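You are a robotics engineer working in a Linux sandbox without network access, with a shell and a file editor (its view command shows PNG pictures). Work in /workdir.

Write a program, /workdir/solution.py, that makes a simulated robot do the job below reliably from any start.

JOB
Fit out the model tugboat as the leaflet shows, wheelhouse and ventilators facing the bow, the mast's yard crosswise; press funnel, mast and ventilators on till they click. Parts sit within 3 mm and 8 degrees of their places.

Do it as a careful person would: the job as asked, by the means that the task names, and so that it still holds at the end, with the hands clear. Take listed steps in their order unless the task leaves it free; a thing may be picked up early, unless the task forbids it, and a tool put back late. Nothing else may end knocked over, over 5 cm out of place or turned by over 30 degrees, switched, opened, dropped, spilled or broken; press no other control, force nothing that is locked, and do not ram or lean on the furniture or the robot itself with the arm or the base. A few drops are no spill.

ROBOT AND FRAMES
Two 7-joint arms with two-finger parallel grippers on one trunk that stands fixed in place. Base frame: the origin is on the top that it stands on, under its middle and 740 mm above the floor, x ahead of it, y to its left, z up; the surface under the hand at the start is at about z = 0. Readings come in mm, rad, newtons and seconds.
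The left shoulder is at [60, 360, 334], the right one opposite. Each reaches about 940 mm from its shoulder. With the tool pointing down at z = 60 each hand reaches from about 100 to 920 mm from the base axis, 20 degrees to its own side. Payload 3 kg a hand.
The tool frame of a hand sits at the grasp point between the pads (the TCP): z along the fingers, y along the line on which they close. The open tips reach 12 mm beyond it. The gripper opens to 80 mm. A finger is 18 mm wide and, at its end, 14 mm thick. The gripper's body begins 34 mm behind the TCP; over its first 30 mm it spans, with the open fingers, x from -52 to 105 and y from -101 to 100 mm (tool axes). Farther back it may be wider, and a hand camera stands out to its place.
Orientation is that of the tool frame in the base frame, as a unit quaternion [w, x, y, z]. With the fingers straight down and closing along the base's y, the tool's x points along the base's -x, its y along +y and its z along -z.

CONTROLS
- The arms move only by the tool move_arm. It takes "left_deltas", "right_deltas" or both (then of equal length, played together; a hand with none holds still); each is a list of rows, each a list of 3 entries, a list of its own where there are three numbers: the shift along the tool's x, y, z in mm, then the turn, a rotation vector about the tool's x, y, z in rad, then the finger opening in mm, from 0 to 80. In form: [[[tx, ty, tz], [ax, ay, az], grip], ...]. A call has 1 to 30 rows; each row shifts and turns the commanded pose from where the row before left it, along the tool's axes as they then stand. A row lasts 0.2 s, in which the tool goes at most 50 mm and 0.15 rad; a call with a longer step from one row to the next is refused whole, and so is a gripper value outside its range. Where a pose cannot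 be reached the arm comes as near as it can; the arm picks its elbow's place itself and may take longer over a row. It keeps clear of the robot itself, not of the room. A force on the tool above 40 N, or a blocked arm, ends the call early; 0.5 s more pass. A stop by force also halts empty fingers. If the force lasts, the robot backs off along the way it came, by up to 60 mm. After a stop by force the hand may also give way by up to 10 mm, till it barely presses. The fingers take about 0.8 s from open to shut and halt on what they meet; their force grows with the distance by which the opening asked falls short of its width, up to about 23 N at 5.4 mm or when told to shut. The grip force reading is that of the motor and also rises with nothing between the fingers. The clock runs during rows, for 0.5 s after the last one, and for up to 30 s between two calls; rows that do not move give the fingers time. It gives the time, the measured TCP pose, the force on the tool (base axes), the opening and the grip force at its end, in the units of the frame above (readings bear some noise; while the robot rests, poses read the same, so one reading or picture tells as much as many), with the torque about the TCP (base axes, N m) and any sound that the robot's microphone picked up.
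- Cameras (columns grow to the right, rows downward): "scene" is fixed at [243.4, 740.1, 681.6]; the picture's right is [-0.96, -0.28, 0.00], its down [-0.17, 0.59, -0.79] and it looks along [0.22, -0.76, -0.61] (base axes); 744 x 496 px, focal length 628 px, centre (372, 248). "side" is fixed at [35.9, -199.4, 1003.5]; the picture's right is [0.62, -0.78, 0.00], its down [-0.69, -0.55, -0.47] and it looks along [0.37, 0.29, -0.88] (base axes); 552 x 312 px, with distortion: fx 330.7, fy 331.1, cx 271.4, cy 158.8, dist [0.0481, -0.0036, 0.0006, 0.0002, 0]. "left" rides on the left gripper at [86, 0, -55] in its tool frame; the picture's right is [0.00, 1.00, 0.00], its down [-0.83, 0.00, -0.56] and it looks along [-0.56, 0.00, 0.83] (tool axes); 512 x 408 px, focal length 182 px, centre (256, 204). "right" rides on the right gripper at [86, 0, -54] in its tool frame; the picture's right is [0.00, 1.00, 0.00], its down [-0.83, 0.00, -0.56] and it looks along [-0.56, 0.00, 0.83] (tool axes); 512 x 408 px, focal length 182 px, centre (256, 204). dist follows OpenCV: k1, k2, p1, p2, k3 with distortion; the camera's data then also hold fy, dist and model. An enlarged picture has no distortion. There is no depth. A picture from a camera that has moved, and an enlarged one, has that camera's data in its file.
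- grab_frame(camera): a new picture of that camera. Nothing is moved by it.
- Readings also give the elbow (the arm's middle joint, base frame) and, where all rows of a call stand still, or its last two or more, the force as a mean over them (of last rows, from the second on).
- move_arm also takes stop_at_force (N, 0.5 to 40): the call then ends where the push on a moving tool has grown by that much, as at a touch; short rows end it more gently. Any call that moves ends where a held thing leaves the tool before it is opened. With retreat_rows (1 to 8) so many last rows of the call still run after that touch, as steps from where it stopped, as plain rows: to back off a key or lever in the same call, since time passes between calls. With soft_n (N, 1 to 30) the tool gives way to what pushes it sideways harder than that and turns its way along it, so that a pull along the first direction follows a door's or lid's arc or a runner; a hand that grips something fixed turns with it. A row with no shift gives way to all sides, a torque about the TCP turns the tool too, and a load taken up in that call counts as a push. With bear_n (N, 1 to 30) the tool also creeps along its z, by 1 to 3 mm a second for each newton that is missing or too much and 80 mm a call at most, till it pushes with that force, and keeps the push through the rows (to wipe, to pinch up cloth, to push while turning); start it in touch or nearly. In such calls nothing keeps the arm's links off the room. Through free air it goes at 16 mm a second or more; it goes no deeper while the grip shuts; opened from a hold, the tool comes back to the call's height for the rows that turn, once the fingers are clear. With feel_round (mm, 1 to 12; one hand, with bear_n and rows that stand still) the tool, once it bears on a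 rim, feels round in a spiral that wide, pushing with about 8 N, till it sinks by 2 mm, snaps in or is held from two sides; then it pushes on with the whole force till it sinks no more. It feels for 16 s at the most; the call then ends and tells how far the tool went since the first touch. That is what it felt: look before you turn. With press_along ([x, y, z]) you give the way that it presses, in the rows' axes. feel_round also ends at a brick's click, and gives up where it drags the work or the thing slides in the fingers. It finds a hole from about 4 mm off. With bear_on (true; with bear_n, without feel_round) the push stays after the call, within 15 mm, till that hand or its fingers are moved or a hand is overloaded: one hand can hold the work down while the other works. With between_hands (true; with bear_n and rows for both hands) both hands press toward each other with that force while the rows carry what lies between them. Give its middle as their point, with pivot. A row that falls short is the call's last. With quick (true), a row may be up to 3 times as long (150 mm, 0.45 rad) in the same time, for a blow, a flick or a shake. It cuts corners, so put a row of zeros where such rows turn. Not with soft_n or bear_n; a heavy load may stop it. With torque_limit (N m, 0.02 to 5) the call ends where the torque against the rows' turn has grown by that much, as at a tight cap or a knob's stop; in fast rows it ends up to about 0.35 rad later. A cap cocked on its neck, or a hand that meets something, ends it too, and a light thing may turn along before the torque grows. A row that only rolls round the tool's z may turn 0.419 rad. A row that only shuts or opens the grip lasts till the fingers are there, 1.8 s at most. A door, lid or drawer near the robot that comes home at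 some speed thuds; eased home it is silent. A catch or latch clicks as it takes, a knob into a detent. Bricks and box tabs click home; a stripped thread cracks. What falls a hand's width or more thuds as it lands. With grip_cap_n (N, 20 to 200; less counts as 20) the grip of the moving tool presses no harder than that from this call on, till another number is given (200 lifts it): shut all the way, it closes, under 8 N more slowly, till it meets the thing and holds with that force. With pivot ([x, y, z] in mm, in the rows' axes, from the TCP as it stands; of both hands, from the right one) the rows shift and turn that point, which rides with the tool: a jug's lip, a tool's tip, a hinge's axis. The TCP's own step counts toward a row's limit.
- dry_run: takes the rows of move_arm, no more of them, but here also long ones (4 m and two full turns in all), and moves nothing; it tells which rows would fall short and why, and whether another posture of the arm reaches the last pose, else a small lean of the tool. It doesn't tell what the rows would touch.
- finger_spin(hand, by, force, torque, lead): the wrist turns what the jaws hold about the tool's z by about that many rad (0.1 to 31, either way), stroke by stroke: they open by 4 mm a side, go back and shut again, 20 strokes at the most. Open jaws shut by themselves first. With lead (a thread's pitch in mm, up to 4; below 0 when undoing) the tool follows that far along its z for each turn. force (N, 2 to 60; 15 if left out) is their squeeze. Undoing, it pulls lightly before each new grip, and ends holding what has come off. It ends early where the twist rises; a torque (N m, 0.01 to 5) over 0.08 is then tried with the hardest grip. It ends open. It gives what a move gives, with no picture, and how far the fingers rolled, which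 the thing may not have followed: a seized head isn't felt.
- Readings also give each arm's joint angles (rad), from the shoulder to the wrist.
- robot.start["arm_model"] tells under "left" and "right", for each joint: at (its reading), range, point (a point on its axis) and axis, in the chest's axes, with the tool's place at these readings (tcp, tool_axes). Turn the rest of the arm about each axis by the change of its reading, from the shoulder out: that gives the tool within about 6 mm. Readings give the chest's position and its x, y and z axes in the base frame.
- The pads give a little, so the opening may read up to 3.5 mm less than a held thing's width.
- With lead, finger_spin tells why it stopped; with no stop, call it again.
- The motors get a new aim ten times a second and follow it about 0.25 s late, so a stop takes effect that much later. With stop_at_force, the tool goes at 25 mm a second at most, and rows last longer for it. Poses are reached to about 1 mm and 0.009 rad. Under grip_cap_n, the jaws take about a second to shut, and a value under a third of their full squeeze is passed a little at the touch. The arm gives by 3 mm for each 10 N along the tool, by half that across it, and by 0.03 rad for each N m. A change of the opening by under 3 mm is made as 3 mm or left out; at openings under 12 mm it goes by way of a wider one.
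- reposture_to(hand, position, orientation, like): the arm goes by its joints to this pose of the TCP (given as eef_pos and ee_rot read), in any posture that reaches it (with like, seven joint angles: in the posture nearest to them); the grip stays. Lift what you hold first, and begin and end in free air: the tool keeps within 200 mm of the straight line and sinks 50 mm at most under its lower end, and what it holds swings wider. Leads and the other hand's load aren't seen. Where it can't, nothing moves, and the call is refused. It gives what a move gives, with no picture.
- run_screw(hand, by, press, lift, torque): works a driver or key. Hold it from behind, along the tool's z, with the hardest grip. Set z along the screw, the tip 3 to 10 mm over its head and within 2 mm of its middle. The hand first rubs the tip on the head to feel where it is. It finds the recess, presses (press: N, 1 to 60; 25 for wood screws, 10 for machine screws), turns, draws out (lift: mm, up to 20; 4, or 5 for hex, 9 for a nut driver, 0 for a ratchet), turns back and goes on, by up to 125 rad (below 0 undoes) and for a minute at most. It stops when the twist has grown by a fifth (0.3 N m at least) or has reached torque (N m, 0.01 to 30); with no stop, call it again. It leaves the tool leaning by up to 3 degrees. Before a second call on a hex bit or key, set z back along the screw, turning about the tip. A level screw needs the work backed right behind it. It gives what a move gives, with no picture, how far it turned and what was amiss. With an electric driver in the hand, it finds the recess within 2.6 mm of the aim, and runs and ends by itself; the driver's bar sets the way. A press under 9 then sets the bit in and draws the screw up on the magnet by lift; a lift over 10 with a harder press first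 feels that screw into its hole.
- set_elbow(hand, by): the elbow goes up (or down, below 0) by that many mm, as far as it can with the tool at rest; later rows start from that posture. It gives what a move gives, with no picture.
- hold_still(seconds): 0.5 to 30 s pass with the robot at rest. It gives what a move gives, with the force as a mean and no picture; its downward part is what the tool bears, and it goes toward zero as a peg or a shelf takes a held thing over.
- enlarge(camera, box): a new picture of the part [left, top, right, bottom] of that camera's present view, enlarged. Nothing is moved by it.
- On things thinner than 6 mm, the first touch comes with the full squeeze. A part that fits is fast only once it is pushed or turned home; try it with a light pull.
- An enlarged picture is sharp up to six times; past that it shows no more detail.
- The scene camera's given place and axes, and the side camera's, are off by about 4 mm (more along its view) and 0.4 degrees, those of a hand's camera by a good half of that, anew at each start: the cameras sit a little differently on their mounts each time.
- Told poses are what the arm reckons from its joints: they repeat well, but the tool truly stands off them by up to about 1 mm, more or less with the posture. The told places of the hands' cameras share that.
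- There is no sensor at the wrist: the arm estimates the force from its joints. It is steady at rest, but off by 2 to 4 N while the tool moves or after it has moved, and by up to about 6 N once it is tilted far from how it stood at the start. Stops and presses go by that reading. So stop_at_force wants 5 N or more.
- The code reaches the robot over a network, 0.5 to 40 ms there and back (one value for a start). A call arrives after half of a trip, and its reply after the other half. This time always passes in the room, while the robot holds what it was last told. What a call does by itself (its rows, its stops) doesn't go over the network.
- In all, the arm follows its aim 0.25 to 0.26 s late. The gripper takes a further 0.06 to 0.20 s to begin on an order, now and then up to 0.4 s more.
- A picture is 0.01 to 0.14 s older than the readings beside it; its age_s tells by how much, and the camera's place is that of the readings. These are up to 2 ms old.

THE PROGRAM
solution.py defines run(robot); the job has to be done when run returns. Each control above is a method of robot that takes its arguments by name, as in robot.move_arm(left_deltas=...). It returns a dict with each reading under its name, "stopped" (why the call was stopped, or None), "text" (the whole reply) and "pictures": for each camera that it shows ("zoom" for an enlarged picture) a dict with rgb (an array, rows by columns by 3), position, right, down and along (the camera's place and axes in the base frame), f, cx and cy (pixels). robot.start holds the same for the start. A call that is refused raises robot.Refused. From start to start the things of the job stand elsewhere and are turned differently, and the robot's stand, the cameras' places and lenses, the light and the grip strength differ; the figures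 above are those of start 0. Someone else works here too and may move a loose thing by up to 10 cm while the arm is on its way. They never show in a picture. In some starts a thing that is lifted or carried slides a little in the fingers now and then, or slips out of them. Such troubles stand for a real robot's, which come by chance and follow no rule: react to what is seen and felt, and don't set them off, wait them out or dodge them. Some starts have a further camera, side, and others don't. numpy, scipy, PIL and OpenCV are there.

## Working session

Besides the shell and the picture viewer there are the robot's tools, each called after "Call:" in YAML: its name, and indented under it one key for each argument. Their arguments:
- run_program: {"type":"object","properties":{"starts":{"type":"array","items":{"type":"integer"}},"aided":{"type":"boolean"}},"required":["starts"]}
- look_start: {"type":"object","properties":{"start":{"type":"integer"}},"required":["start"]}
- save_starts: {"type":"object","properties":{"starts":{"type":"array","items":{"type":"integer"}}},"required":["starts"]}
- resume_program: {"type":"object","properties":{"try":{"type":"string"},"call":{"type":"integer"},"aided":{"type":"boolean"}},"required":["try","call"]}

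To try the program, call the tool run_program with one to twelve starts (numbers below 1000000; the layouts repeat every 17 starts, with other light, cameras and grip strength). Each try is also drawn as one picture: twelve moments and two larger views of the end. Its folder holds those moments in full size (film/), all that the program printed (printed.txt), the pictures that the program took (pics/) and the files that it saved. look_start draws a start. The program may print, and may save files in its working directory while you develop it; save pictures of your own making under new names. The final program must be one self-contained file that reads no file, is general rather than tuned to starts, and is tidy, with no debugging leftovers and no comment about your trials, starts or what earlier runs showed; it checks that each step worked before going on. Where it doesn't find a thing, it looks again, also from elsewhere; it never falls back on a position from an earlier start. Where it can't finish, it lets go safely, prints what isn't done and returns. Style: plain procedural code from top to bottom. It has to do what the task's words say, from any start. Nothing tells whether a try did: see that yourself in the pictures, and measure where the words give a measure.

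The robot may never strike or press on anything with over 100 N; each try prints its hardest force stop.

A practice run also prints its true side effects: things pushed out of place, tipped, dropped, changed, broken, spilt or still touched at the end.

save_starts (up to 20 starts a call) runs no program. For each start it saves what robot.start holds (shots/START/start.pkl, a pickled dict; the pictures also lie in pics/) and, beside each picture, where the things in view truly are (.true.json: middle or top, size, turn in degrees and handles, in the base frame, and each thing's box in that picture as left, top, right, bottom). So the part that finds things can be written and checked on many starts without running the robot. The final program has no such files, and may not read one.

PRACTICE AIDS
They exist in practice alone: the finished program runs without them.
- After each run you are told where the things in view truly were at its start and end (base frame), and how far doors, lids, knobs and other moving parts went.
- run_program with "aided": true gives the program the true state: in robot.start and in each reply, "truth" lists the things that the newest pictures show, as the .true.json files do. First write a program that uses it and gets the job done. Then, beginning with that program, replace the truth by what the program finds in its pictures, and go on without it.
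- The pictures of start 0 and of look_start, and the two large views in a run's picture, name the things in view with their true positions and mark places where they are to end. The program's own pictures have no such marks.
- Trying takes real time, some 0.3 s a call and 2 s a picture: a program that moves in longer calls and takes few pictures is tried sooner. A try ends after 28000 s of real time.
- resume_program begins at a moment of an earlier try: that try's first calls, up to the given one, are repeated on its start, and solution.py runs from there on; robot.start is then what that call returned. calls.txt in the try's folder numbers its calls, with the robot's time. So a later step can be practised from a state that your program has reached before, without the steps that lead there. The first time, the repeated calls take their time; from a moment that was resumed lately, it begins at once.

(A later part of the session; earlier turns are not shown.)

Call:
run_program:
  starts: [0,1,2,3,4,5,6,7,8,9,10,11]
  aided: true

```text
start 0: the program ran to its end; ended at 15 s after 23 calls; force stops 0; side effects: none; picture: runs/007_start0/film.png
truly, at the start (base frame, mm): deckhouse middle [242.0, 92.0, 27.0], turned 15.0 degrees; wheelhouse middle [288.0, -250.0, 34.0], turned 122.0 degrees; towing winch middle [446.0, -273.0, 24.0], turned 34.0 degrees; lifeboat middle [253.0, -137.0, 23.0], turned -148.0 degrees; funnel middle [406.0, 280.0, 20.0], turned 168.0 degrees; cowl ventilator middle [370.0, 265.0, 16.0], turned 126.0 degrees; cowl ventilator middle [256.0, 22.0, 16.0], turned 22.0 degrees; mast middle [237.0, -52.0, 14.0], turned -133.0 degrees; tugboat leaflet middle [614.0, 0.0, 133.0], turned -89.0 degrees; tugboat hull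 middle [410.0, -9.0, 47.0], turned -90.0 degrees; green project board middle [355.0, -9.0, 9.0], turned -90.0 degrees
truly, at the end (base frame, mm): deckhouse middle [242.0, 92.0, 27.0], turned 15.0 degrees; wheelhouse middle [288.0, -250.0, 34.0], turned 122.0 degrees; towing winch middle [446.0, -273.0, 24.0], turned 34.0 degrees; lifeboat middle [253.0, -137.0, 23.0], turned -148.0 degrees; funnel middle [406.0, 280.0, 20.0], turned 168.0 degrees; cowl ventilator middle [370.0, 265.0, 16.0], turned 126.0 degrees; cowl ventilator middle [256.0, 22.0, 16.0], turned 22.0 degrees; mast middle [237.0, -52.0, 14.0], turned -133.0 degrees
left goto [645.3 251.  350. ] err [-0.1 -0.1 -0.3] [0. 0. 0.] None q [0.112, 0.131, 0.077, 1.857, -0.01, 1.155, 0.192]
right goto [ 531.3 -149.   350. ] err [-0.2  0.3  0.9] [ 0.    -0.002 -0.002] None q [0.319, -0.106, 0.098, 2.143, 0.012, 1.105, 0.414]
t 1.9128518104553223
left jump [400. 500. 340.] err [-0.1  0.2  0.4] None [-0.39 -0.57 -0.    2.6  -0.    1.11 -0.39] [-0.01  0.    0.01 -0.    0.    0.   -0.01] t 3.8
right jump [397. -99. 310.] err [-0.8  0.5  0.5] None [ 0.58 -0.17  0.    2.28  0.19  1.33  0.5 ] [-0.03 -0.    0.03  0.    0.   -0.   -0.01] t 4.9
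t 5.532250165939331
t 8.588756084442139
right jump [ 397. -279.  310.] err [ 0.6  0.2 -0.4] None [ 0.2  -0.38  0.    2.48  0.07  1.38  0.17] [-0.    0.    0.   -0.    0.   -0.   -0.01] t 7.2
t 10.602047204971313
t 12.714071989059448
right jump [ 450. -459.  340.] err [-0.3  0.6 -0.1] None [-0.25 -0.45 -0.    2.51 -0.    1.08 -0.25] [ 0.01 -0.   -0.01  0.    0.   -0.   -0.01] t 8.8
left jump [397.  81. 310.] err [ 0.2 -0.4  0.3] None [ 0.61 -0.14  0.    2.25  0.2   1.32  0.53] [-0.04 -0.    0.04  0.    0.01 -0.   -0.  ] t 11.3
t 17.054145336151123
t 22.352763891220093
left jump [397. 261. 310.] err [-0.5  0.4  0.1] None [ 0.24 -0.37  0.    2.47  0.08  1.38  0.21] [-0.   -0.    0.    0.    0.01 -0.   -0.  ] t 12.8
t 24.10769557952881
t 27.013836145401
left jump [450. 500. 340.] err [ 0.1  0.6 -0.2] None [-0.34 -0.41 -0.    2.48 -0.    1.08 -0.34] [ 0.01  0.   -0.01 -0.   -0.    0.   -0.  ] t 14.6

start 1: the program ran to its end; ended at 13 s after 23 calls; force stops 0; side effects: none; picture: runs/007_start1/film.png
truly, at the start (base frame, mm): deckhouse middle [307.0, 91.0, 27.0], turned -91.0 degrees; wheelhouse middle [198.0, 46.0, 30.0], turned 132.0 degrees; towing winch middle [508.0, -227.0, 20.0], turned 76.0 degrees; lifeboat middle [258.0, -167.0, 23.0], turned 30.0 degrees; funnel middle [334.0, 312.0, 23.0], turned -35.0 degrees; cowl ventilator middle [302.0, 215.0, 16.0], turned -140.0 degrees; cowl ventilator middle [437.0, 305.0, 16.0], turned -165.0 degrees; mast middle [395.0, -195.0, 14.0], turned 30.0 degrees; tugboat leaflet middle [619.0, 54.0, 133.0], turned -87.0 degrees; tugboat hull middle [410.0, 41.0, 47.0], turned -90.0 degrees; green project board middle [355.0, 41.0, 9.0], turned -90.0 degrees
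truly, at the end (base frame, mm): deckhouse middle [307.0, 91.0, 27.0], turned -91.0 degrees; wheelhouse middle [198.0, 46.0, 30.0], turned 132.0 degrees; towing winch middle [508.0, -227.0, 20.0], turned 76.0 degrees; lifeboat middle [258.0, -167.0, 23.0], turned 30.0 degrees; funnel middle [334.0, 312.0, 23.0], turned -35.0 degrees; cowl ventilator middle [302.0, 215.0, 16.0], turned -140.0 degrees; cowl ventilator middle [437.0, 305.0, 16.0], turned -165.0 degrees; mast middle [395.0, -195.0, 14.0], turned 30.0 degrees
left goto [545.5 368.1 350. ] err [ 0.  -0.1  0.3] [0.    0.002 0.002] None q [-0.028, -0.199, 0.012, 2.246, 0.003, 1.093, -0.017]
right goto [556.4 -58.7 350. ] err [-0.1 -0.2  0.2] [0.    0.    0.002] None q [0.461, 0.086, 0.087, 1.915, -0.009, 1.141, 0.55]
t 1.4298763275146484
left jump [400. 500. 340.] err [-0.6  0.  -0.5] None [-0.39 -0.57 -0.    2.6  -0.    1.11 -0.39] [-0.01 -0.    0.    0.    0.   -0.   -0.  ] t 2.8
right jump [397. -49. 310.] err [-0.5  0.2 -0.2] None [ 0.66 -0.08  0.    2.19  0.22  1.32  0.58] [-0.16 -0.    0.15  0.    0.02  0.   -0.01] t 4.2
t 4.220283269882202
t 7.714871168136597
right jump [ 397. -229.  310.] err [-0.6 -0.3  0.4] None [ 0.32 -0.34 -0.    2.45  0.11  1.37  0.28] [ 0.02 -0.   -0.02  0.   -0.01  0.    0.01] t 5.6
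t 9.18861436843872
t 11.525522947311401
right jump [ 450. -409.  340.] err [ 0.2 -0.4  0.3] None [-0.12 -0.48 -0.    2.54 -0.    1.09 -0.12] [ 0.   -0.   -0.01 -0.    0.    0.   -0.  ] t 7.1
left jump [397. 131. 310.] err [-0.2 -0.6 -0.2] None [ 0.52 -0.22 -0.    2.33  0.17  1.33  0.45] [ 0. -0.  0.  0. -0. -0.  0.] t 9.4
t 15.366933107376099
t 17.700722455978394
left jump [397. 311. 310.] err [-0.1  0.2 -0.3] None [ 0.12 -0.39 -0.    2.49  0.04  1.39  0.11] [-0. -0.  0.  0.  0. -0. -0.] t 11.1
t 19.2836275100708
t 22.021759033203125
left jump [450. 500. 340.] err [-0.1 -0.1  0.3] None [-0.34 -0.41 -0.    2.48 -0.    1.08 -0.34] [ 0.    0.   -0.01 -0.    0.    0.   -0.  ] t 12.6

start 2: the program ran to its end; ended at 14 s after 23 calls; force stops 0; side effects: none; picture: runs/007_start2/film.png
truly, at the start (base frame, mm): deckhouse middle [203.0, 52.0, 27.0], turned 106.0 degrees; wheelhouse middle [230.0, -229.0, 34.0], turned -162.0 degrees; towing winch middle [276.0, -129.0, 24.0], turned 75.0 degrees; lifeboat middle [226.0, -304.0, 23.0], turned -44.0 degrees; funnel middle [287.0, 195.0, 23.0], turned 24.0 degrees; cowl ventilator middle [277.0, -14.0, 16.0], turned -129.0 degrees; cowl ventilator middle [286.0, 47.0, 16.0], turned 0.0 degrees; mast middle [287.0, -308.0, 14.0], turned -96.0 degrees; tugboat leaflet middle [560.0, -102.0, 133.0], turned -91.0 degrees; tugboat hull middle [360.0, -59.0, 47.0], turned -90.0 degrees; green project board middle [305.0, -59.0, 9.0], turned -90.0 degrees
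truly, at the end (base frame, mm): deckhouse middle [203.0, 52.0, 27.0], turned 106.0 degrees; wheelhouse middle [230.0, -229.0, 34.0], turned -162.0 degrees; towing winch middle [276.0, -129.0, 24.0], turned 75.0 degrees; lifeboat middle [226.0, -304.0, 23.0], turned -44.0 degrees; funnel middle [287.0, 195.0, 23.0], turned 24.0 degrees; cowl ventilator middle [277.0, -14.0, 16.0], turned -129.0 degrees; cowl ventilator middle [286.0, 47.0, 16.0], turned 0.0 degrees; mast middle [287.0, -308.0, 14.0], turned -96.0 degrees
left goto [503.5 197.9 350. ] err [-0.5 -0.1 -0.4] [0.    0.002 0.   ] None q [0.229, -0.243, 0.117, 2.292, 0.031, 1.089, 0.326]
right goto [ 584.  -224.1  350. ] err [ 0.4  0.3 -0.1] [0. 0. 0.] None q [0.171, -0.031, 0.082, 2.059, 0.003, 1.114, 0.253]
t 1.785576343536377
left jump [400. 500. 340.] err [-0.3  0.1  0. ] None [-0.39 -0.57 -0.    2.6  -0.    1.11 -0.39] [-0.   -0.    0.    0.    0.   -0.   -0.01] t 3.3
right jump [ 347. -149.  310.] err [-0.1  0.2  0.4] None [ 0.54 -0.38 -0.    2.49  0.18  1.34  0.47] [-0.02 -0.    0.02  0.    0.   -0.   -0.  ] t 4.8
t 4.971381902694702
t 8.352500200271606
right jump [ 347. -329.  310.] err [-0.4 -0.3 -0.3] None [ 0.09 -0.57 -0.    2.64  0.03  1.42  0.08] [ 0.  0. -0. -0.  0.  0.  0.] t 6.5
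t 10.69666838645935
t 13.46997880935669
right jump [ 450. -509.  340.] err [ 0.1 -0.7  0.2] None [-0.36 -0.4  -0.    2.47 -0.    1.07 -0.36] [ 0.02  0.   -0.02 -0.   -0.01  0.   -0.  ] t 8.2
left jump [347.  31. 310.] err [ 0.2 -0.6  0.3] None [ 0.75 -0.16  0.    2.28  0.25  1.29  0.65] [-0.04  0.    0.04 -0.    0.01  0.   -0.  ] t 10.7
t 17.200443029403687
t 20.248326778411865
left jump [347. 211. 310.] err [0.2 0.3 0.1] None [ 0.4  -0.47  0.    2.56  0.14  1.37  0.35] [-0.01 -0.    0.01 -0.    0.01  0.   -0.  ] t 12.2
t 21.668524265289307
t 24.28987193107605
left jump [450. 500. 340.] err [-0.4  0.1 -0.7] None [-0.34 -0.41 -0.    2.48 -0.    1.08 -0.34] [ 0.01  0.   -0.01 -0.   -0.    0.    0.  ] t 14.3

start 3: the program ran to its end; ended at 13 s after 23 calls; force stops 0; side effects: none; picture: runs/007_start3/film.png
truly, at the start (base frame, mm): deckhouse middle [205.0, 221.0, 25.0], turned -108.0 degrees; wheelhouse middle [229.0, -58.0, 34.0], turned -39.0 degrees; towing winch middle [286.0, -212.0, 24.0], turned 138.0 degrees; lifeboat middle [306.0, -39.0, 23.0], turned 47.0 degrees; funnel middle [330.0, 175.0, 23.0], turned -84.0 degrees; cowl ventilator middle [174.0, 138.0, 7.0], turned 2.0 degrees; cowl ventilator middle [285.0, 97.0, 16.0], turned -151.0 degrees; mast middle [233.0, -232.0, 14.0], turned 118.0 degrees; tugboat leaflet middle [615.0, -29.0, 133.0], turned -89.0 degrees; tugboat hull middle [410.0, -9.0, 47.0], turned -90.0 degrees; green project board middle [355.0, -9.0, 9.0], turned -90.0 degrees
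truly, at the end (base frame, mm): deckhouse middle [205.0, 221.0, 25.0], turned -108.0 degrees; wheelhouse middle [229.0, -58.0, 34.0], turned -39.0 degrees; towing winch middle [286.0, -212.0, 24.0], turned 138.0 degrees; lifeboat middle [306.0, -39.0, 23.0], turned 47.0 degrees; funnel middle [330.0, 175.0, 23.0], turned -84.0 degrees; cowl ventilator middle [174.0, 138.0, 7.0], turned 2.0 degrees; cowl ventilator middle [285.0, 97.0, 16.0], turned -151.0 degrees; mast middle [233.0, -232.0, 14.0], turned 118.0 degrees
left goto [546.3 336.7 350. ] err [0.1 0.  0.3] [0. 0. 0.] None q [0.044, -0.194, 0.005, 2.241, 0.002, 1.094, 0.047]
right goto [ 557.3 -120.9  350. ] err [ 0.  -0.1 -0.1] [0. 0. 0.] None q [0.368, 0.0, 0.08, 2.023, 0.0, 1.121, 0.447]
t 1.9650132656097412
left jump [400. 500. 340.] err [-0.1  0.4 -0.2] None [-0.39 -0.57 -0.    2.6  -0.    1.11 -0.39] [-0. -0.  0. -0.  0. -0. -0.] t 3.0
right jump [397. -99. 310.] err [-0.7  0.1 -0.1] None [ 0.58 -0.17  0.    2.28  0.19  1.33  0.5 ] [-0.03 -0.    0.03 -0.    0.    0.   -0.  ] t 4.3
t 5.365002632141113
t 8.958454132080078
right jump [ 397. -279.  310.] err [-0.2 -0.2  0. ] None [ 0.2  -0.38  0.    2.48  0.07  1.38  0.17] [-0. -0.  0.  0.  0. -0. -0.] t 5.8
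t 10.312267303466797
t 13.347699165344238
right jump [ 450. -459.  340.] err [-0.4 -0.3  0. ] None [-0.25 -0.45 -0.    2.51 -0.    1.08 -0.25] [ 0.01 -0.   -0.02 -0.   -0.    0.    0.  ] t 7.2
left jump [397.  81. 310.] err [-0.1 -0.6 -0.5] None [ 0.61 -0.14  0.    2.25  0.2   1.32  0.53] [-0.04  0.    0.04 -0.    0.    0.   -0.  ] t 9.6
t 17.396759510040283
t 20.042421102523804
left jump [397. 261. 310.] err [ 0.2 -1.1 -0.1] None [ 0.24 -0.36  0.    2.47  0.08  1.38  0.21] [-0.01 -0.    0.01 -0.    0.   -0.   -0.  ] t 11.7
t 21.913217067718506
t 25.2214412689209
left jump [450. 500. 340.] err [ 0.6  0.  -0.3] None [-0.34 -0.41 -0.    2.48 -0.    1.08 -0.34] [ 0.01  0.   -0.01 -0.   -0.    0.    0.01] t 13.4

start 4: the program ran to its end; ended at 16 s after 23 calls; force stops 0; side effects: none; picture: runs/007_start4/film.png
truly, at the start (base frame, mm): deckhouse middle [418.0, 221.0, 26.0], turned -110.0 degrees; wheelhouse middle [484.0, -292.0, 34.0], turned -16.0 degrees; towing winch middle [332.0, -181.0, 24.0], turned -16.0 degrees; lifeboat middle [284.0, -291.0, 23.0], turned -97.0 degrees; funnel middle [156.0, -22.0, 14.0], turned 2.0 degrees; cowl ventilator middle [220.0, -80.0, 16.0], turned -11.0 degrees; cowl ventilator middle [224.0, 211.0, 16.0], turned -67.0 degrees; mast middle [258.0, -186.0, 14.0], turned -97.0 degrees; tugboat leaflet middle [627.0, -29.0, 133.0], turned -91.0 degrees; tugboat hull middle [410.0, -59.0, 47.0], turned -90.0 degrees; green project board middle [355.0, -59.0, 9.0], turned -90.0 degrees
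truly, at the end (base frame, mm): deckhouse middle [418.0, 221.0, 26.0], turned -110.0 degrees; wheelhouse middle [484.0, -292.0, 34.0], turned -16.0 degrees; towing winch middle [332.0, -181.0, 24.0], turned -16.0 degrees; lifeboat middle [284.0, -291.0, 23.0], turned -97.0 degrees; funnel middle [156.0, -22.0, 14.0], turned 2.0 degrees; cowl ventilator middle [220.0, -80.0, 16.0], turned -11.0 degrees; cowl ventilator middle [224.0, 211.0, 16.0], turned -67.0 degrees; mast middle [258.0, -186.0, 14.0], turned -97.0 degrees
left goto [491.9 263.6 350. ] err [-0.4  0.   0.6] [0.    0.    0.002] None q [0.169, -0.333, 0.047, 2.379, 0.017, 1.096, 0.208]
right goto [ 640.6 -185.2  350. ] err [-0.2  0.4 -0.5] [0. 0. 0.] None q [0.211, 0.164, 0.087, 1.812, -0.016, 1.168, 0.304]
t 1.871156930923462
left jump [400. 500. 340.] err [ 0.8 -0.8  0. ] None [-0.39 -0.57 -0.    2.6  -0.    1.11 -0.39] [-0.  0.  0. -0.  0.  0.  0.] t 4.1
right jump [ 397. -149.  310.] err [-0.5  0.6  0.2] None [ 0.49 -0.24 -0.    2.36  0.16  1.34  0.42] [-0.02 -0.    0.02  0.    0.   -0.   -0.  ] t 5.7
t 6.412240028381348
t 9.73163914680481
right jump [ 397. -329.  310.] err [-0.2 -0.1 -0.2] None [ 0.08 -0.4   0.    2.5   0.03  1.39  0.07] [ 0. -0. -0.  0. -0. -0. -0.] t 7.4
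t 11.420395135879517
t 13.228548288345337
right jump [ 450. -509.  340.] err [ 0.4 -0.2 -0.4] None [-0.36 -0.4  -0.    2.47 -0.    1.08 -0.36] [ 0.02  0.   -0.01 -0.   -0.01  0.    0.01] t 9.0
left jump [397.  31. 310.] err [0.  0.4 0. ] None [ 0.69 -0.05 -0.    2.15  0.23  1.32  0.6 ] [-0.08 -0.    0.08  0.    0.    0.   -0.01] t 12.2
t 18.886308431625366
t 25.105503797531128
left jump [397. 211. 310.] err [ 0.7 -1.2 -0.1] None [ 0.36 -0.32 -0.    2.43  0.12  1.36  0.31] [ 0.01  0.   -0.01 -0.   -0.    0.    0.  ] t 14.3
t 27.058066368103027
t 30.007508754730225
left jump [450. 500. 340.] err [ 0.  -0.5 -0.5] None [-0.34 -0.41 -0.    2.48 -0.    1.08 -0.34] [ 0.  0. -0. -0.  0.  0.  0.] t 16.2

start 5: the program ran to its end; ended at 17 s after 23 calls; force stops 0; side effects: none; picture: runs/007_start5/film.png
truly, at the start (base frame, mm): deckhouse middle [162.0, 124.0, 25.0], turned 24.0 degrees; wheelhouse middle [179.0, -144.0, 34.0], turned 95.0 degrees; towing winch middle [253.0, -113.0, 24.0], turned -65.0 degrees; lifeboat middle [283.0, -421.0, 23.0], turned 88.0 degrees; funnel middle [440.0, 61.0, 23.0], turned -160.0 degrees; cowl ventilator middle [335.0, 104.0, 16.0], turned -116.0 degrees; cowl ventilator middle [385.0, 109.0, 16.0], turned 122.0 degrees; mast middle [243.0, -378.0, 14.0], turned 31.0 degrees; tugboat leaflet middle [575.0, -159.0, 133.0], turned -90.0 degrees; tugboat hull middle [360.0, -159.0, 47.0], turned -90.0 degrees; green project board middle [305.0, -159.0, 9.0], turned -90.0 degrees
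truly, at the end (base frame, mm): deckhouse middle [162.0, 124.0, 25.0], turned 24.0 degrees; wheelhouse middle [179.0, -144.0, 34.0], turned 95.0 degrees; towing winch middle [253.0, -113.0, 24.0], turned -65.0 degrees; lifeboat middle [283.0, -421.0, 23.0], turned 88.0 degrees; funnel middle [440.0, 61.0, 23.0], turned -160.0 degrees; cowl ventilator middle [335.0, 104.0, 16.0], turned -116.0 degrees; cowl ventilator middle [385.0, 109.0, 16.0], turned 122.0 degrees; mast middle [243.0, -378.0, 14.0], turned 31.0 degrees
left goto [640.9 232.9 350. ] err [-0.4 -0.3  0.1] [0. 0. 0.] None q [0.134, 0.127, 0.086, 1.861, -0.012, 1.155, 0.225]
right goto [ 541.3 -251.2  350. ] err [0.  0.2 0.4] [ 0.    -0.002 -0.002] None q [0.122, -0.175, 0.094, 2.22, 0.019, 1.098, 0.209]
t 2.3555221557617188
left jump [400. 500. 340.] err [-0.2  0.1 -0.2] None [-0.39 -0.57 -0.    2.6  -0.    1.11 -0.39] [-0.01 -0.    0.   -0.    0.    0.    0.  ] t 4.7
right jump [ 347. -249.  310.] err [-0.2  0.3  0.1] None [ 0.31 -0.52 -0.    2.6   0.1   1.39  0.27] [-0.01 -0.    0.02  0.    0.01 -0.   -0.  ] t 6.2
t 6.848176717758179
t 10.799645185470581
right jump [ 347. -429.  310.] err [ 0.  -0.1 -0.3] None [-0.19 -0.55 -0.    2.62 -0.07  1.41 -0.17] [ 0.01 -0.   -0.01  0.   -0.   -0.    0.01] t 7.7
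t 12.75298261642456
t 14.95195484161377
right jump [ 450. -609.  340.] err [-0.2 -0.3 -0.5] None [-0.57 -0.26 -0.    2.34  0.    1.07 -0.57] [-0.01  0.    0.01 -0.    0.    0.   -0.01] t 9.2
left jump [347. -69. 310.] err [0.6 0.1 0.2] None [0.89 0.05 0.   2.04 0.28 1.29 0.78] [-0.15  0.    0.15 -0.   -0.01 -0.    0.  ] t 12.8
t 20.309452295303345
t 24.63254737854004
left jump [347. 111. 310.] err [-0.1  0.7  0.3] None [ 0.62 -0.31 -0.    2.43  0.21  1.32  0.54] [-0.02 -0.    0.02 -0.    0.01  0.   -0.01] t 14.3
t 26.28886866569519
t 28.468448162078857
left jump [450. 500. 340.] err [-0.4  0.7  0.2] None [-0.34 -0.41 -0.    2.48 -0.    1.08 -0.34] [ 0.    0.   -0.01 -0.01  0.    0.01 -0.  ] t 16.6

start 6: the program ran to its end; ended at 16 s after 23 calls; force stops 0; side effects: none; picture: runs/007_start6/film.png
truly, at the start (base frame, mm): deckhouse middle [247.0, 72.0, 27.0], turned -179.0 degrees; wheelhouse middle [312.0, -71.0, 34.0], turned 83.0 degrees; towing winch middle [243.0, -233.0, 24.0], turned 111.0 degrees; lifeboat middle [197.0, -171.0, 10.0], turned 172.0 degrees; funnel middle [314.0, 173.0, 23.0], turned -52.0 degrees; cowl ventilator middle [517.0, 293.0, 7.0], turned -113.0 degrees; cowl ventilator middle [279.0, 276.0, 12.0], turned 90.0 degrees; mast middle [474.0, -268.0, 13.0], turned -97.0 degrees; tugboat leaflet middle [624.0, 6.0, 133.0], turned -91.0 degrees; tugboat hull middle [410.0, -9.0, 47.0], turned -90.0 degrees; green project board middle [355.0, -9.0, 9.0], turned -90.0 degrees
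truly, at the end (base frame, mm): deckhouse middle [247.0, 72.0, 27.0], turned -179.0 degrees; wheelhouse middle [312.0, -71.0, 34.0], turned 83.0 degrees; towing winch middle [243.0, -233.0, 24.0], turned 111.0 degrees; lifeboat middle [197.0, -171.0, 10.0], turned 172.0 degrees; funnel middle [314.0, 173.0, 23.0], turned -52.0 degrees; cowl ventilator middle [517.0, 293.0, 7.0], turned -113.0 degrees; cowl ventilator middle [279.0, 276.0, 12.0], turned 90.0 degrees; mast middle [474.0, -268.0, 13.0], turned -97.0 degrees
left goto [548.6 391.9 350. ] err [-0.2 -0.4  0.5] [0.    0.004 0.   ] None q [-0.066, -0.188, 0.002, 2.236, 0.0, 1.093, -0.065]
right goto [479.3 -77.  350. ] err [-0.5  0.3  0.5] [0.    0.    0.002] None q [1.199, -0.166, -0.578, 2.18, -0.101, 1.103, 0.67]
t 1.599905252456665
left jump [400. 500. 340.] err [-0.2  0.1 -0.5] None [-0.39 -0.57 -0.    2.6  -0.    1.11 -0.39] [ 0. -0.  0.  0. -0. -0.  0.] t 3.8
right jump [397. -99. 310.] err [-0.4  0.1 -0.4] None [ 0.58 -0.17  0.    2.28  0.19  1.33  0.5 ] [-0.01 -0.    0.01  0.   -0.   -0.    0.  ] t 5.6
t 5.399801254272461
t 8.655384063720703
right jump [ 397. -279.  310.] err [ 0.3 -0.1 -0.2] None [ 0.2  -0.38  0.    2.48  0.07  1.38  0.17] [-0. -0.  0.  0.  0. -0.  0.] t 7.2
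t 10.411745071411133
t 12.516761779785156
right jump [ 450. -459.  340.] err [-0.3 -0.6 -0.3] None [-0.25 -0.45 -0.    2.51 -0.    1.08 -0.25] [ 0.01  0.   -0.01 -0.   -0.    0.   -0.  ] t 8.7
left jump [397.  81. 310.] err [-0.3  0.7 -0.1] None [ 0.61 -0.14  0.    2.25  0.2   1.32  0.53] [-0.03  0.    0.03  0.    0.    0.   -0.  ] t 11.8
t 17.209001064300537
t 22.949544191360474
left jump [397. 261. 310.] err [-0.2  0.7 -0.6] None [ 0.24 -0.36  0.    2.47  0.08  1.38  0.21] [-0. -0. -0.  0.  0. -0. -0.] t 13.4
t 24.815558671951294
t 27.905940532684326
left jump [450. 500. 340.] err [ 0.1 -0.2 -0.1] None [-0.34 -0.41 -0.    2.48 -0.    1.08 -0.34] [ 0.01  0.   -0.   -0.   -0.    0.    0.  ] t 15.9

start 7: the program ran to its end; ended at 15 s after 23 calls; force stops 0; side effects: none; picture: runs/007_start7/film.png
truly, at the start (base frame, mm): deckhouse middle [205.0, -16.0, 25.0], turned 164.0 degrees; wheelhouse middle [475.0, -397.0, 31.0], turned -55.0 degrees; towing winch middle [204.0, -228.0, 21.0], turned 131.0 degrees; lifeboat middle [369.0, -399.0, 18.0], turned 36.0 degrees; funnel middle [512.0, 241.0, 14.0], turned -107.0 degrees; cowl ventilator middle [264.0, 86.0, 16.0], turned -71.0 degrees; cowl ventilator middle [233.0, 122.0, 16.0], turned 172.0 degrees; mast middle [328.0, -280.0, 14.0], turned -51.0 degrees; tugboat leaflet middle [614.0, -97.0, 133.0], turned -89.0 degrees; tugboat hull middle [410.0, -109.0, 47.0], turned -90.0 degrees; green project board middle [355.0, -109.0, 9.0], turned -90.0 degrees
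truly, at the end (base frame, mm): deckhouse middle [205.0, -16.0, 25.0], turned 164.0 degrees; wheelhouse middle [475.0, -397.0, 31.0], turned -55.0 degrees; towing winch middle [204.0, -228.0, 21.0], turned 131.0 degrees; lifeboat middle [369.0, -399.0, 18.0], turned 36.0 degrees; funnel middle [512.0, 241.0, 14.0], turned -107.0 degrees; cowl ventilator middle [264.0, 86.0, 16.0], turned -71.0 degrees; cowl ventilator middle [233.0, 122.0, 16.0], turned 172.0 degrees; mast middle [328.0, -280.0, 14.0], turned -51.0 degrees
left goto [594.7 211.2 350. ] err [0.3 0.3 0.3] [0. 0. 0.] None q [0.161, 0.009, 0.112, 2.011, 0.0, 1.122, 0.271]
right goto [ 482.2 -193.9  350. ] err [ 0.2  0.2 -0.2] [0. 0. 0.] None q [0.194, -0.3, 0.169, 2.344, 0.056, 1.094, 0.33]
t 2.0719034671783447
left jump [400. 500. 340.] err [-0.3 -0.1 -0.4] None [-0.39 -0.57 -0.    2.6  -0.    1.11 -0.39] [-0. -0.  0.  0.  0. -0. -0.] t 3.7
right jump [ 397. -199.  310.] err [-0.3  0.2 -0.3] None [ 0.38 -0.31 -0.    2.42  0.13  1.36  0.33] [-0.01 -0.    0.01  0.01  0.01 -0.   -0.  ] t 4.7
t 5.2059712409973145
t 8.54973292350769
right jump [ 397. -379.  310.] err [ 0.   0.1 -0.1] None [-0.05 -0.4  -0.    2.5  -0.02  1.39 -0.04] [-0.  0.  0.  0.  0.  0. -0.] t 6.3
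t 10.42644476890564
t 13.8202645778656
right jump [ 450. -559.  340.] err [-0.2 -0.1 -0.3] None [-0.47 -0.34 -0.    2.41 -0.    1.07 -0.47] [ 0.02  0.   -0.02  0.   -0.    0.    0.01] t 7.9
left jump [397. -19. 310.] err [-0.5 -0.9 -0.3] None [ 0.76  0.05 -0.    2.04  0.25  1.32  0.67] [-0.1   0.    0.1  -0.   -0.01 -0.    0.01] t 10.7
t 18.177428483963013
t 21.498475551605225
left jump [397. 161. 310.] err [-0.1 -0.8 -0.5] None [ 0.46 -0.26 -0.    2.37  0.16  1.34  0.4 ] [ 0.04 -0.   -0.04  0.   -0.01 -0.    0.01] t 12.7
t 23.83132004737854
t 27.096789360046387
left jump [450. 500. 340.] err [ 0.4 -0.5  0.2] None [-0.34 -0.41 -0.    2.48 -0.    1.08 -0.34] [ 0.01 -0.   -0.    0.   -0.    0.    0.01] t 14.8

start 8: the program ran to its end; ended at 14 s after 23 calls; force stops 0; side effects: none; picture: runs/007_start8/film.png
truly, at the start (base frame, mm): deckhouse middle [179.0, -20.0, 27.0], turned -115.0 degrees; wheelhouse middle [197.0, -307.0, 34.0], turned 167.0 degrees; towing winch middle [247.0, -209.0, 24.0], turned -128.0 degrees; lifeboat middle [186.0, -191.0, 23.0], turned 173.0 degrees; funnel middle [322.0, 188.0, 23.0], turned -80.0 degrees; cowl ventilator middle [169.0, 153.0, 16.0], turned -125.0 degrees; cowl ventilator middle [221.0, 221.0, 13.0], turned 101.0 degrees; mast middle [394.0, -326.0, 14.0], turned -91.0 degrees; tugboat leaflet middle [569.0, -41.0, 133.0], turned -87.0 degrees; tugboat hull middle [360.0, -59.0, 47.0], turned -90.0 degrees
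truly, at the end (base frame, mm): deckhouse middle [179.0, -20.0, 27.0], turned -115.0 degrees; wheelhouse middle [197.0, -307.0, 34.0], turned 167.0 degrees; towing winch middle [247.0, -209.0, 24.0], turned -128.0 degrees; lifeboat middle [186.0, -191.0, 23.0], turned 173.0 degrees; funnel middle [322.0, 188.0, 23.0], turned -80.0 degrees; cowl ventilator middle [169.0, 153.0, 16.0], turned -125.0 degrees; cowl ventilator middle [221.0, 221.0, 13.0], turned 101.0 degrees; mast middle [394.0, -326.0, 14.0], turned -91.0 degrees
left goto [537.9 339.9 350. ] err [-0.3  0.1  0.2] [0. 0. 0.] None q [0.037, -0.222, 0.005, 2.269, 0.002, 1.093, 0.04]
right goto [ 612.4 -151.5  350. ] err [ 0.1  0.3 -0.1] [ 0.002  0.    -0.006] None q [0.274, 0.117, 0.091, 1.874, -0.01, 1.15, 0.374]
t 1.866276741027832
left jump [400. 500. 340.] err [-0.1  0.4 -0.2] None [-0.39 -0.57 -0.    2.6  -0.    1.11 -0.39] [-0.  0.  0. -0.  0. -0. -0.] t 3.0
right jump [ 347. -149.  310.] err [-0.4 -0.2  0.5] None [ 0.54 -0.38 -0.    2.49  0.18  1.34  0.47] [-0.02 -0.01  0.02  0.    0.   -0.   -0.  ] t 4.8
t 5.522696018218994
t 8.727583169937134
right jump [ 347. -329.  310.] err [-0.3 -0.3 -0.2] None [ 0.09 -0.57 -0.    2.64  0.03  1.42  0.08] [-0. -0.  0.  0.  0. -0. -0.] t 6.4
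t 10.642610311508179
t 13.568226337432861
right jump [ 450. -509.  340.] err [-0.2 -0.4 -0.5] None [-0.36 -0.4  -0.    2.47 -0.    1.08 -0.36] [ 0.01  0.   -0.01 -0.   -0.    0.    0.  ] t 7.9
left jump [347.  31. 310.] err [0.1 0.1 0.2] None [ 0.75 -0.16  0.    2.28  0.25  1.29  0.65] [-0.03 -0.    0.03  0.    0.01 -0.   -0.  ] t 10.5
t 17.57457995414734
t 20.542913913726807
left jump [347. 211. 310.] err [-0.3  0.1 -0.1] None [ 0.4  -0.47  0.    2.56  0.14  1.37  0.35] [-0.01 -0.    0.01  0.    0.01 -0.   -0.01] t 11.8
t 21.99543333053589
t 24.643601417541504
left jump [450. 500. 340.] err [ 0.4  0.7 -0.6] None [-0.34 -0.41 -0.    2.48 -0.    1.08 -0.34] [ 0.    0.   -0.01 -0.    0.    0.   -0.01] t 13.8

start 9: the program ran to its end; ended at 14 s after 23 calls; force stops 0; side effects: none; picture: runs/007_start9/film.png
truly, at the start (base frame, mm): deckhouse middle [175.0, 59.0, 27.0], turned 141.0 degrees; wheelhouse middle [262.0, 171.0, 34.0], turned -50.0 degrees; towing winch middle [273.0, 36.0, 24.0], turned 20.0 degrees; lifeboat middle [181.0, -170.0, 23.0], turned 99.0 degrees; funnel middle [177.0, 256.0, 23.0], turned -76.0 degrees; cowl ventilator middle [277.0, -11.0, 16.0], turned 129.0 degrees; cowl ventilator middle [154.0, 203.0, 12.0], turned 180.0 degrees; mast middle [250.0, -195.0, 14.0], turned -70.0 degrees; tugboat leaflet middle [569.0, -37.0, 133.0], turned -93.0 degrees; tugboat hull middle [360.0, -9.0, 47.0], turned -90.0 degrees; green project board middle [305.0, -9.0, 9.0], turned -90.0 degrees
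truly, at the end (base frame, mm): deckhouse middle [175.0, 59.0, 27.0], turned 141.0 degrees; wheelhouse middle [262.0, 171.0, 34.0], turned -50.0 degrees; towing winch middle [273.0, 36.0, 24.0], turned 20.0 degrees; lifeboat middle [181.0, -170.0, 23.0], turned 99.0 degrees; funnel middle [177.0, 256.0, 23.0], turned -76.0 degrees; cowl ventilator middle [277.0, -11.0, 16.0], turned 129.0 degrees; cowl ventilator middle [154.0, 203.0, 12.0], turned 180.0 degrees; mast middle [250.0, -195.0, 14.0], turned -70.0 degrees
left goto [474.2 448.8 350. ] err [-0.3 -0.1  0.4] [0.    0.004 0.   ] None q [-0.234, -0.394, 0.021, 2.435, 0.009, 1.098, -0.218]
right goto [567.7  27.7 350. ] err [ 0.1  0.  -0.1] [0. 0. 0.] None q [0.581, 0.267, 0.08, 1.67, -0.023, 1.204, 0.667]
t 1.7638471126556396
left jump [400. 500. 340.] err [-0.1 -0.1 -0.3] None [-0.39 -0.57 -0.    2.6  -0.    1.11 -0.39] [-0. -0.  0.  0.  0. -0. -0.] t 2.5
right jump [347. -99. 310.] err [ 0.1 -0.4 -0.3] None [ 0.64 -0.29 -0.    2.41  0.21  1.31  0.56] [-0.   -0.    0.01  0.    0.   -0.01 -0.  ] t 4.5
t 5.093579530715942
t 8.781400203704834
right jump [ 347. -279.  310.] err [ 0.1 -0.2 -0.1] None [ 0.23 -0.54  0.    2.62  0.08  1.41  0.2 ] [-0.01  0.    0.   -0.    0.   -0.   -0.01] t 6.1
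t 10.177148342132568
t 13.53183364868164
right jump [ 450. -459.  340.] err [ 0.  -0.5 -0.1] None [-0.25 -0.45 -0.    2.51 -0.    1.08 -0.25] [ 0.01  0.01 -0.01 -0.01 -0.    0.01 -0.  ] t 7.7
left jump [347.  81. 310.] err [-0.7 -0.9 -0.3] None [ 0.68 -0.26 -0.    2.38  0.22  1.3   0.58] [-0.01  0.    0.01 -0.    0.    0.   -0.  ] t 10.1
t 17.335243463516235
t 20.676952362060547
left jump [347. 261. 310.] err [0.2 0.3 0.2] None [ 0.27 -0.53  0.    2.6   0.09  1.4   0.24] [-0.01 -0.    0.01  0.    0.   -0.   -0.  ] t 11.8
t 22.77511501312256
t 26.15863275527954
left jump [450. 500. 340.] err [ 0.2  0.3 -0.2] None [-0.34 -0.41 -0.    2.48 -0.    1.08 -0.34] [ 0.    0.   -0.01 -0.01  0.    0.01 -0.01] t 13.6

start 10: the program ran to its end; ended at 14 s after 23 calls; force stops 0; side effects: none; picture: runs/007_start10/film.png
truly, at the start (base frame, mm): deckhouse middle [258.0, 117.0, 27.0], turned -51.0 degrees; wheelhouse middle [298.0, -89.0, 34.0], turned 109.0 degrees; towing winch middle [534.0, -255.0, 11.0], turned 23.0 degrees; lifeboat middle [256.0, -188.0, 23.0], turned -97.0 degrees; funnel middle [407.0, 220.0, 23.0], turned -66.0 degrees; cowl ventilator middle [473.0, 242.0, 16.0], turned -5.0 degrees; cowl ventilator middle [303.0, 256.0, 16.0], turned 123.0 degrees; mast middle [210.0, -99.0, 11.0], turned 177.0 degrees; tugboat leaflet middle [619.0, 33.0, 133.0], turned -87.0 degrees; tugboat hull middle [410.0, -9.0, 47.0], turned -90.0 degrees; green project board middle [355.0, -9.0, 9.0], turned -90.0 degrees
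truly, at the end (base frame, mm): deckhouse middle [258.0, 117.0, 27.0], turned -51.0 degrees; wheelhouse middle [298.0, -89.0, 34.0], turned 109.0 degrees; towing winch middle [534.0, -255.0, 11.0], turned 23.0 degrees; lifeboat middle [256.0, -188.0, 23.0], turned -97.0 degrees; funnel middle [407.0, 220.0, 23.0], turned -66.0 degrees; cowl ventilator middle [473.0, 242.0, 16.0], turned -5.0 degrees; cowl ventilator middle [303.0, 256.0, 16.0], turned 123.0 degrees; mast middle [210.0, -99.0, 11.0], turned 177.0 degrees
left goto [467.2 301.6 350. ] err [-0.3  0.1  0.4] [-0.002  0.002  0.002] None q [0.063, -0.435, 0.073, 2.468, 0.035, 1.105, 0.115]
right goto [ 634.9 -112.   350. ] err [-0.1  0.1  0.7] [0.    0.002 0.   ] None q [0.332, 0.225, 0.084, 1.728, -0.019, 1.189, 0.421]
t 1.6353256702423096
left jump [400. 500. 340.] err [ 0.   0.1 -0.2] None [-0.39 -0.57 -0.    2.6  -0.    1.11 -0.39] [ 0. -0. -0.  0. -0. -0.  0.] t 3.3
right jump [397. -99. 310.] err [-0.7 -0.3 -0.5] None [ 0.58 -0.17  0.    2.28  0.19  1.33  0.5 ] [-0.03 -0.    0.03  0.01  0.01 -0.01 -0.01] t 4.9
t 4.877265691757202
t 8.844165802001953
right jump [ 397. -279.  310.] err [ 0.  -0.8 -0.1] None [ 0.2  -0.38  0.    2.48  0.07  1.38  0.17] [-0.01 -0.    0.    0.    0.   -0.   -0.  ] t 6.4
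t 10.495797634124756
t 12.500630140304565
right jump [ 450. -459.  340.] err [-0.7 -0.3  0.5] None [-0.25 -0.45 -0.    2.51 -0.    1.08 -0.25] [ 0.01 -0.   -0.01 -0.   -0.    0.   -0.  ] t 7.9
left jump [397.  81. 310.] err [ 0.1 -0.6 -0.3] None [ 0.61 -0.14  0.    2.25  0.2   1.32  0.53] [-0.04 -0.    0.04  0.    0.   -0.   -0.  ] t 10.2
t 16.552703142166138
t 19.632692575454712
left jump [397. 261. 310.] err [ 0.3  0.2 -0.1] None [ 0.24 -0.37  0.    2.47  0.08  1.38  0.21] [-0.  0. -0.  0.  0. -0. -0.] t 11.8
t 21.18890380859375
t 23.442251920700073
left jump [450. 500. 340.] err [-0.3  0.3  0. ] None [-0.34 -0.41 -0.    2.48 -0.    1.08 -0.34] [ 0.01  0.   -0.01 -0.01 -0.    0.01  0.  ] t 13.6

start 11: the program ran to its end; ended at 14 s after 23 calls; force stops 0; side effects: none; picture: runs/007_start11/film.png
truly, at the start (base frame, mm): deckhouse middle [245.0, 50.0, 27.0], turned 162.0 degrees; wheelhouse middle [328.0, 217.0, 34.0], turned 94.0 degrees; towing winch middle [239.0, -239.0, 24.0], turned -39.0 degrees; lifeboat middle [287.0, -125.0, 23.0], turned 109.0 degrees; funnel middle [254.0, 158.0, 23.0], turned -80.0 degrees; cowl ventilator middle [460.0, 273.0, 12.0], turned 117.0 degrees; cowl ventilator middle [200.0, 193.0, 11.0], turned -180.0 degrees; mast middle [201.0, -154.0, 10.0], turned -168.0 degrees; tugboat leaflet middle [615.0, -15.0, 133.0], turned -89.0 degrees; tugboat hull middle [410.0, -9.0, 47.0], turned -90.0 degrees
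truly, at the end (base frame, mm): deckhouse middle [245.0, 50.0, 27.0], turned 162.0 degrees; wheelhouse middle [328.0, 217.0, 34.0], turned 94.0 degrees; towing winch middle [239.0, -239.0, 24.0], turned -39.0 degrees; lifeboat middle [287.0, -125.0, 23.0], turned 109.0 degrees; funnel middle [254.0, 158.0, 23.0], turned -80.0 degrees; cowl ventilator middle [460.0, 273.0, 12.0], turned 117.0 degrees; cowl ventilator middle [200.0, 193.0, 11.0], turned -180.0 degrees; mast middle [201.0, -154.0, 10.0], turned -168.0 degrees
left goto [531.8 272.7 350. ] err [ 0.2  0.  -0.2] [0.004 0.    0.   ] None q [0.11, -0.215, 0.07, 2.264, 0.014, 1.093, 0.173]
right goto [ 625.3 -196.3  350. ] err [-0.3 -0.2  0.4] [0.    0.002 0.   ] None q [0.199, 0.108, 0.087, 1.885, -0.01, 1.148, 0.288]
t 1.5933332443237305
left jump [400. 500. 340.] err [-0.3  0.1  0.4] None [-0.39 -0.57 -0.    2.6  -0.    1.11 -0.39] [ 0. -0.  0.  0. -0.  0.  0.] t 3.0
right jump [397. -99. 310.] err [-0.4  0.3  0.1] None [ 0.58 -0.17  0.    2.28  0.19  1.33  0.5 ] [-0.02 -0.    0.01  0.    0.   -0.    0.  ] t 4.5
t 4.787416219711304
t 7.412344455718994
right jump [ 397. -279.  310.] err [-0.2  0.1  0.2] None [ 0.2  -0.38  0.    2.48  0.07  1.38  0.17] [-0. -0.  0.  0.  0. -0.  0.] t 6.1
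t 8.905451536178589
t 11.042285203933716
right jump [ 450. -459.  340.] err [-0.5 -0.1  0.2] None [-0.25 -0.45 -0.    2.51 -0.    1.08 -0.25] [ 0.01 -0.   -0.01 -0.   -0.    0.    0.  ] t 7.8
left jump [397.  81. 310.] err [-0.1 -0.7  0.2] None [ 0.61 -0.14  0.    2.25  0.2   1.32  0.53] [-0.03  0.    0.03 -0.    0.    0.   -0.01] t 10.3
t 15.211400508880615
t 20.13655114173889
left jump [397. 261. 310.] err [-0.1  0.3  0.5] None [ 0.24 -0.36  0.    2.47  0.08  1.38  0.21] [-0.   -0.    0.    0.    0.    0.   -0.01] t 11.8
t 22.22598385810852
t 25.530055284500122
left jump [450. 500. 340.] err [-0.3 -0.3 -0.1] None [-0.34 -0.41 -0.    2.48 -0.    1.08 -0.34] [ 0.01  0.   -0.01 -0.   -0.    0.    0.  ] t 13.6
```

```bash
cd /workdir; ls runs; cat runs/007_start0/printed.txt | cut -c1-160; grep -l "no ik\|refused" runs/*/printed.txt
```

```text
002_start1
003_start0
004_start0
005_start0
006_start0
007_start0
007_start1
007_start10
007_start11
007_start2
007_start3
007_start4
007_start5
007_start6
007_start7
007_start8
007_start9
left goto [645.3 251.  350. ] err [-0.1 -0.1 -0.3] [0. 0. 0.] None q [0.112, 0.131, 0.077, 1.857, -0.01, 1.155, 0.192]
right goto [ 531.3 -149.   350. ] err [-0.2  0.3  0.9] [ 0.    -0.002 -0.002] None q [0.319, -0.106, 0.098, 2.143, 0.012, 1.105, 0.414]
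t 1.9128518104553223
left jump [400. 500. 340.] err [-0.1  0.2  0.4] None [-0.39 -0.57 -0.    2.6  -0.    1.11 -0.39] [-0.01  0.    0.01 -0.    0.    0.   -0.01] t 3.8
right jump [397. -99. 310.] err [-0.8  0.5  0.5] None [ 0.58 -0.17  0.    2.28  0.19  1.33  0.5 ] [-0.03 -0.    0.03  0.    0.   -0.   -0.01] t 4.9
t 5.532250165939331
t 8.588756084442139
right jump [ 397. -279.  310.] err [ 0.6  0.2 -0.4] None [ 0.2  -0.38  0.    2.48  0.07  1.38  0.17] [-0.    0.    0.   -0.    0.   -0.   -0.01] t 7.2
t 10.602047204971313
t 12.714071989059448
right jump [ 450. -459.  340.] err [-0.3  0.6 -0.1] None [-0.25 -0.45 -0.    2.51 -0.    1.08 -0.25] [ 0.01 -0.   -0.01  0.    0.   -0.   -0.01] t 8.8
left jump [397.  81. 310.] err [ 0.2 -0.4  0.3] None [ 0.61 -0.14  0.    2.25  0.2   1.32  0.53] [-0.04 -0.    0.04  0.    0.01 -0.   -0.  ] t 11.3
t 17.054145336151123
t 22.352763891220093
left jump [397. 261. 310.] err [-0.5  0.4  0.1] None [ 0.24 -0.37  0.    2.47  0.08  1.38  0.21] [-0.   -0.    0.    0.    0.01 -0.   -0.  ] t 12.8
t 24.10769557952881
t 27.013836145401
left jump [450. 500. 340.] err [ 0.1  0.6 -0.2] None [-0.34 -0.41 -0.    2.48 -0.    1.08 -0.34] [ 0.01  0.   -0.01 -0.   -0.    0.   -0.  ] t 14.6
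runs/006_start0/printed.txt
```

```bash
cd /workdir; sed -i '1a import builtins\ndef print(*a): builtins.print(*a,file=open("log.txt","a"))' solution.py
```

```text
(no output)
```

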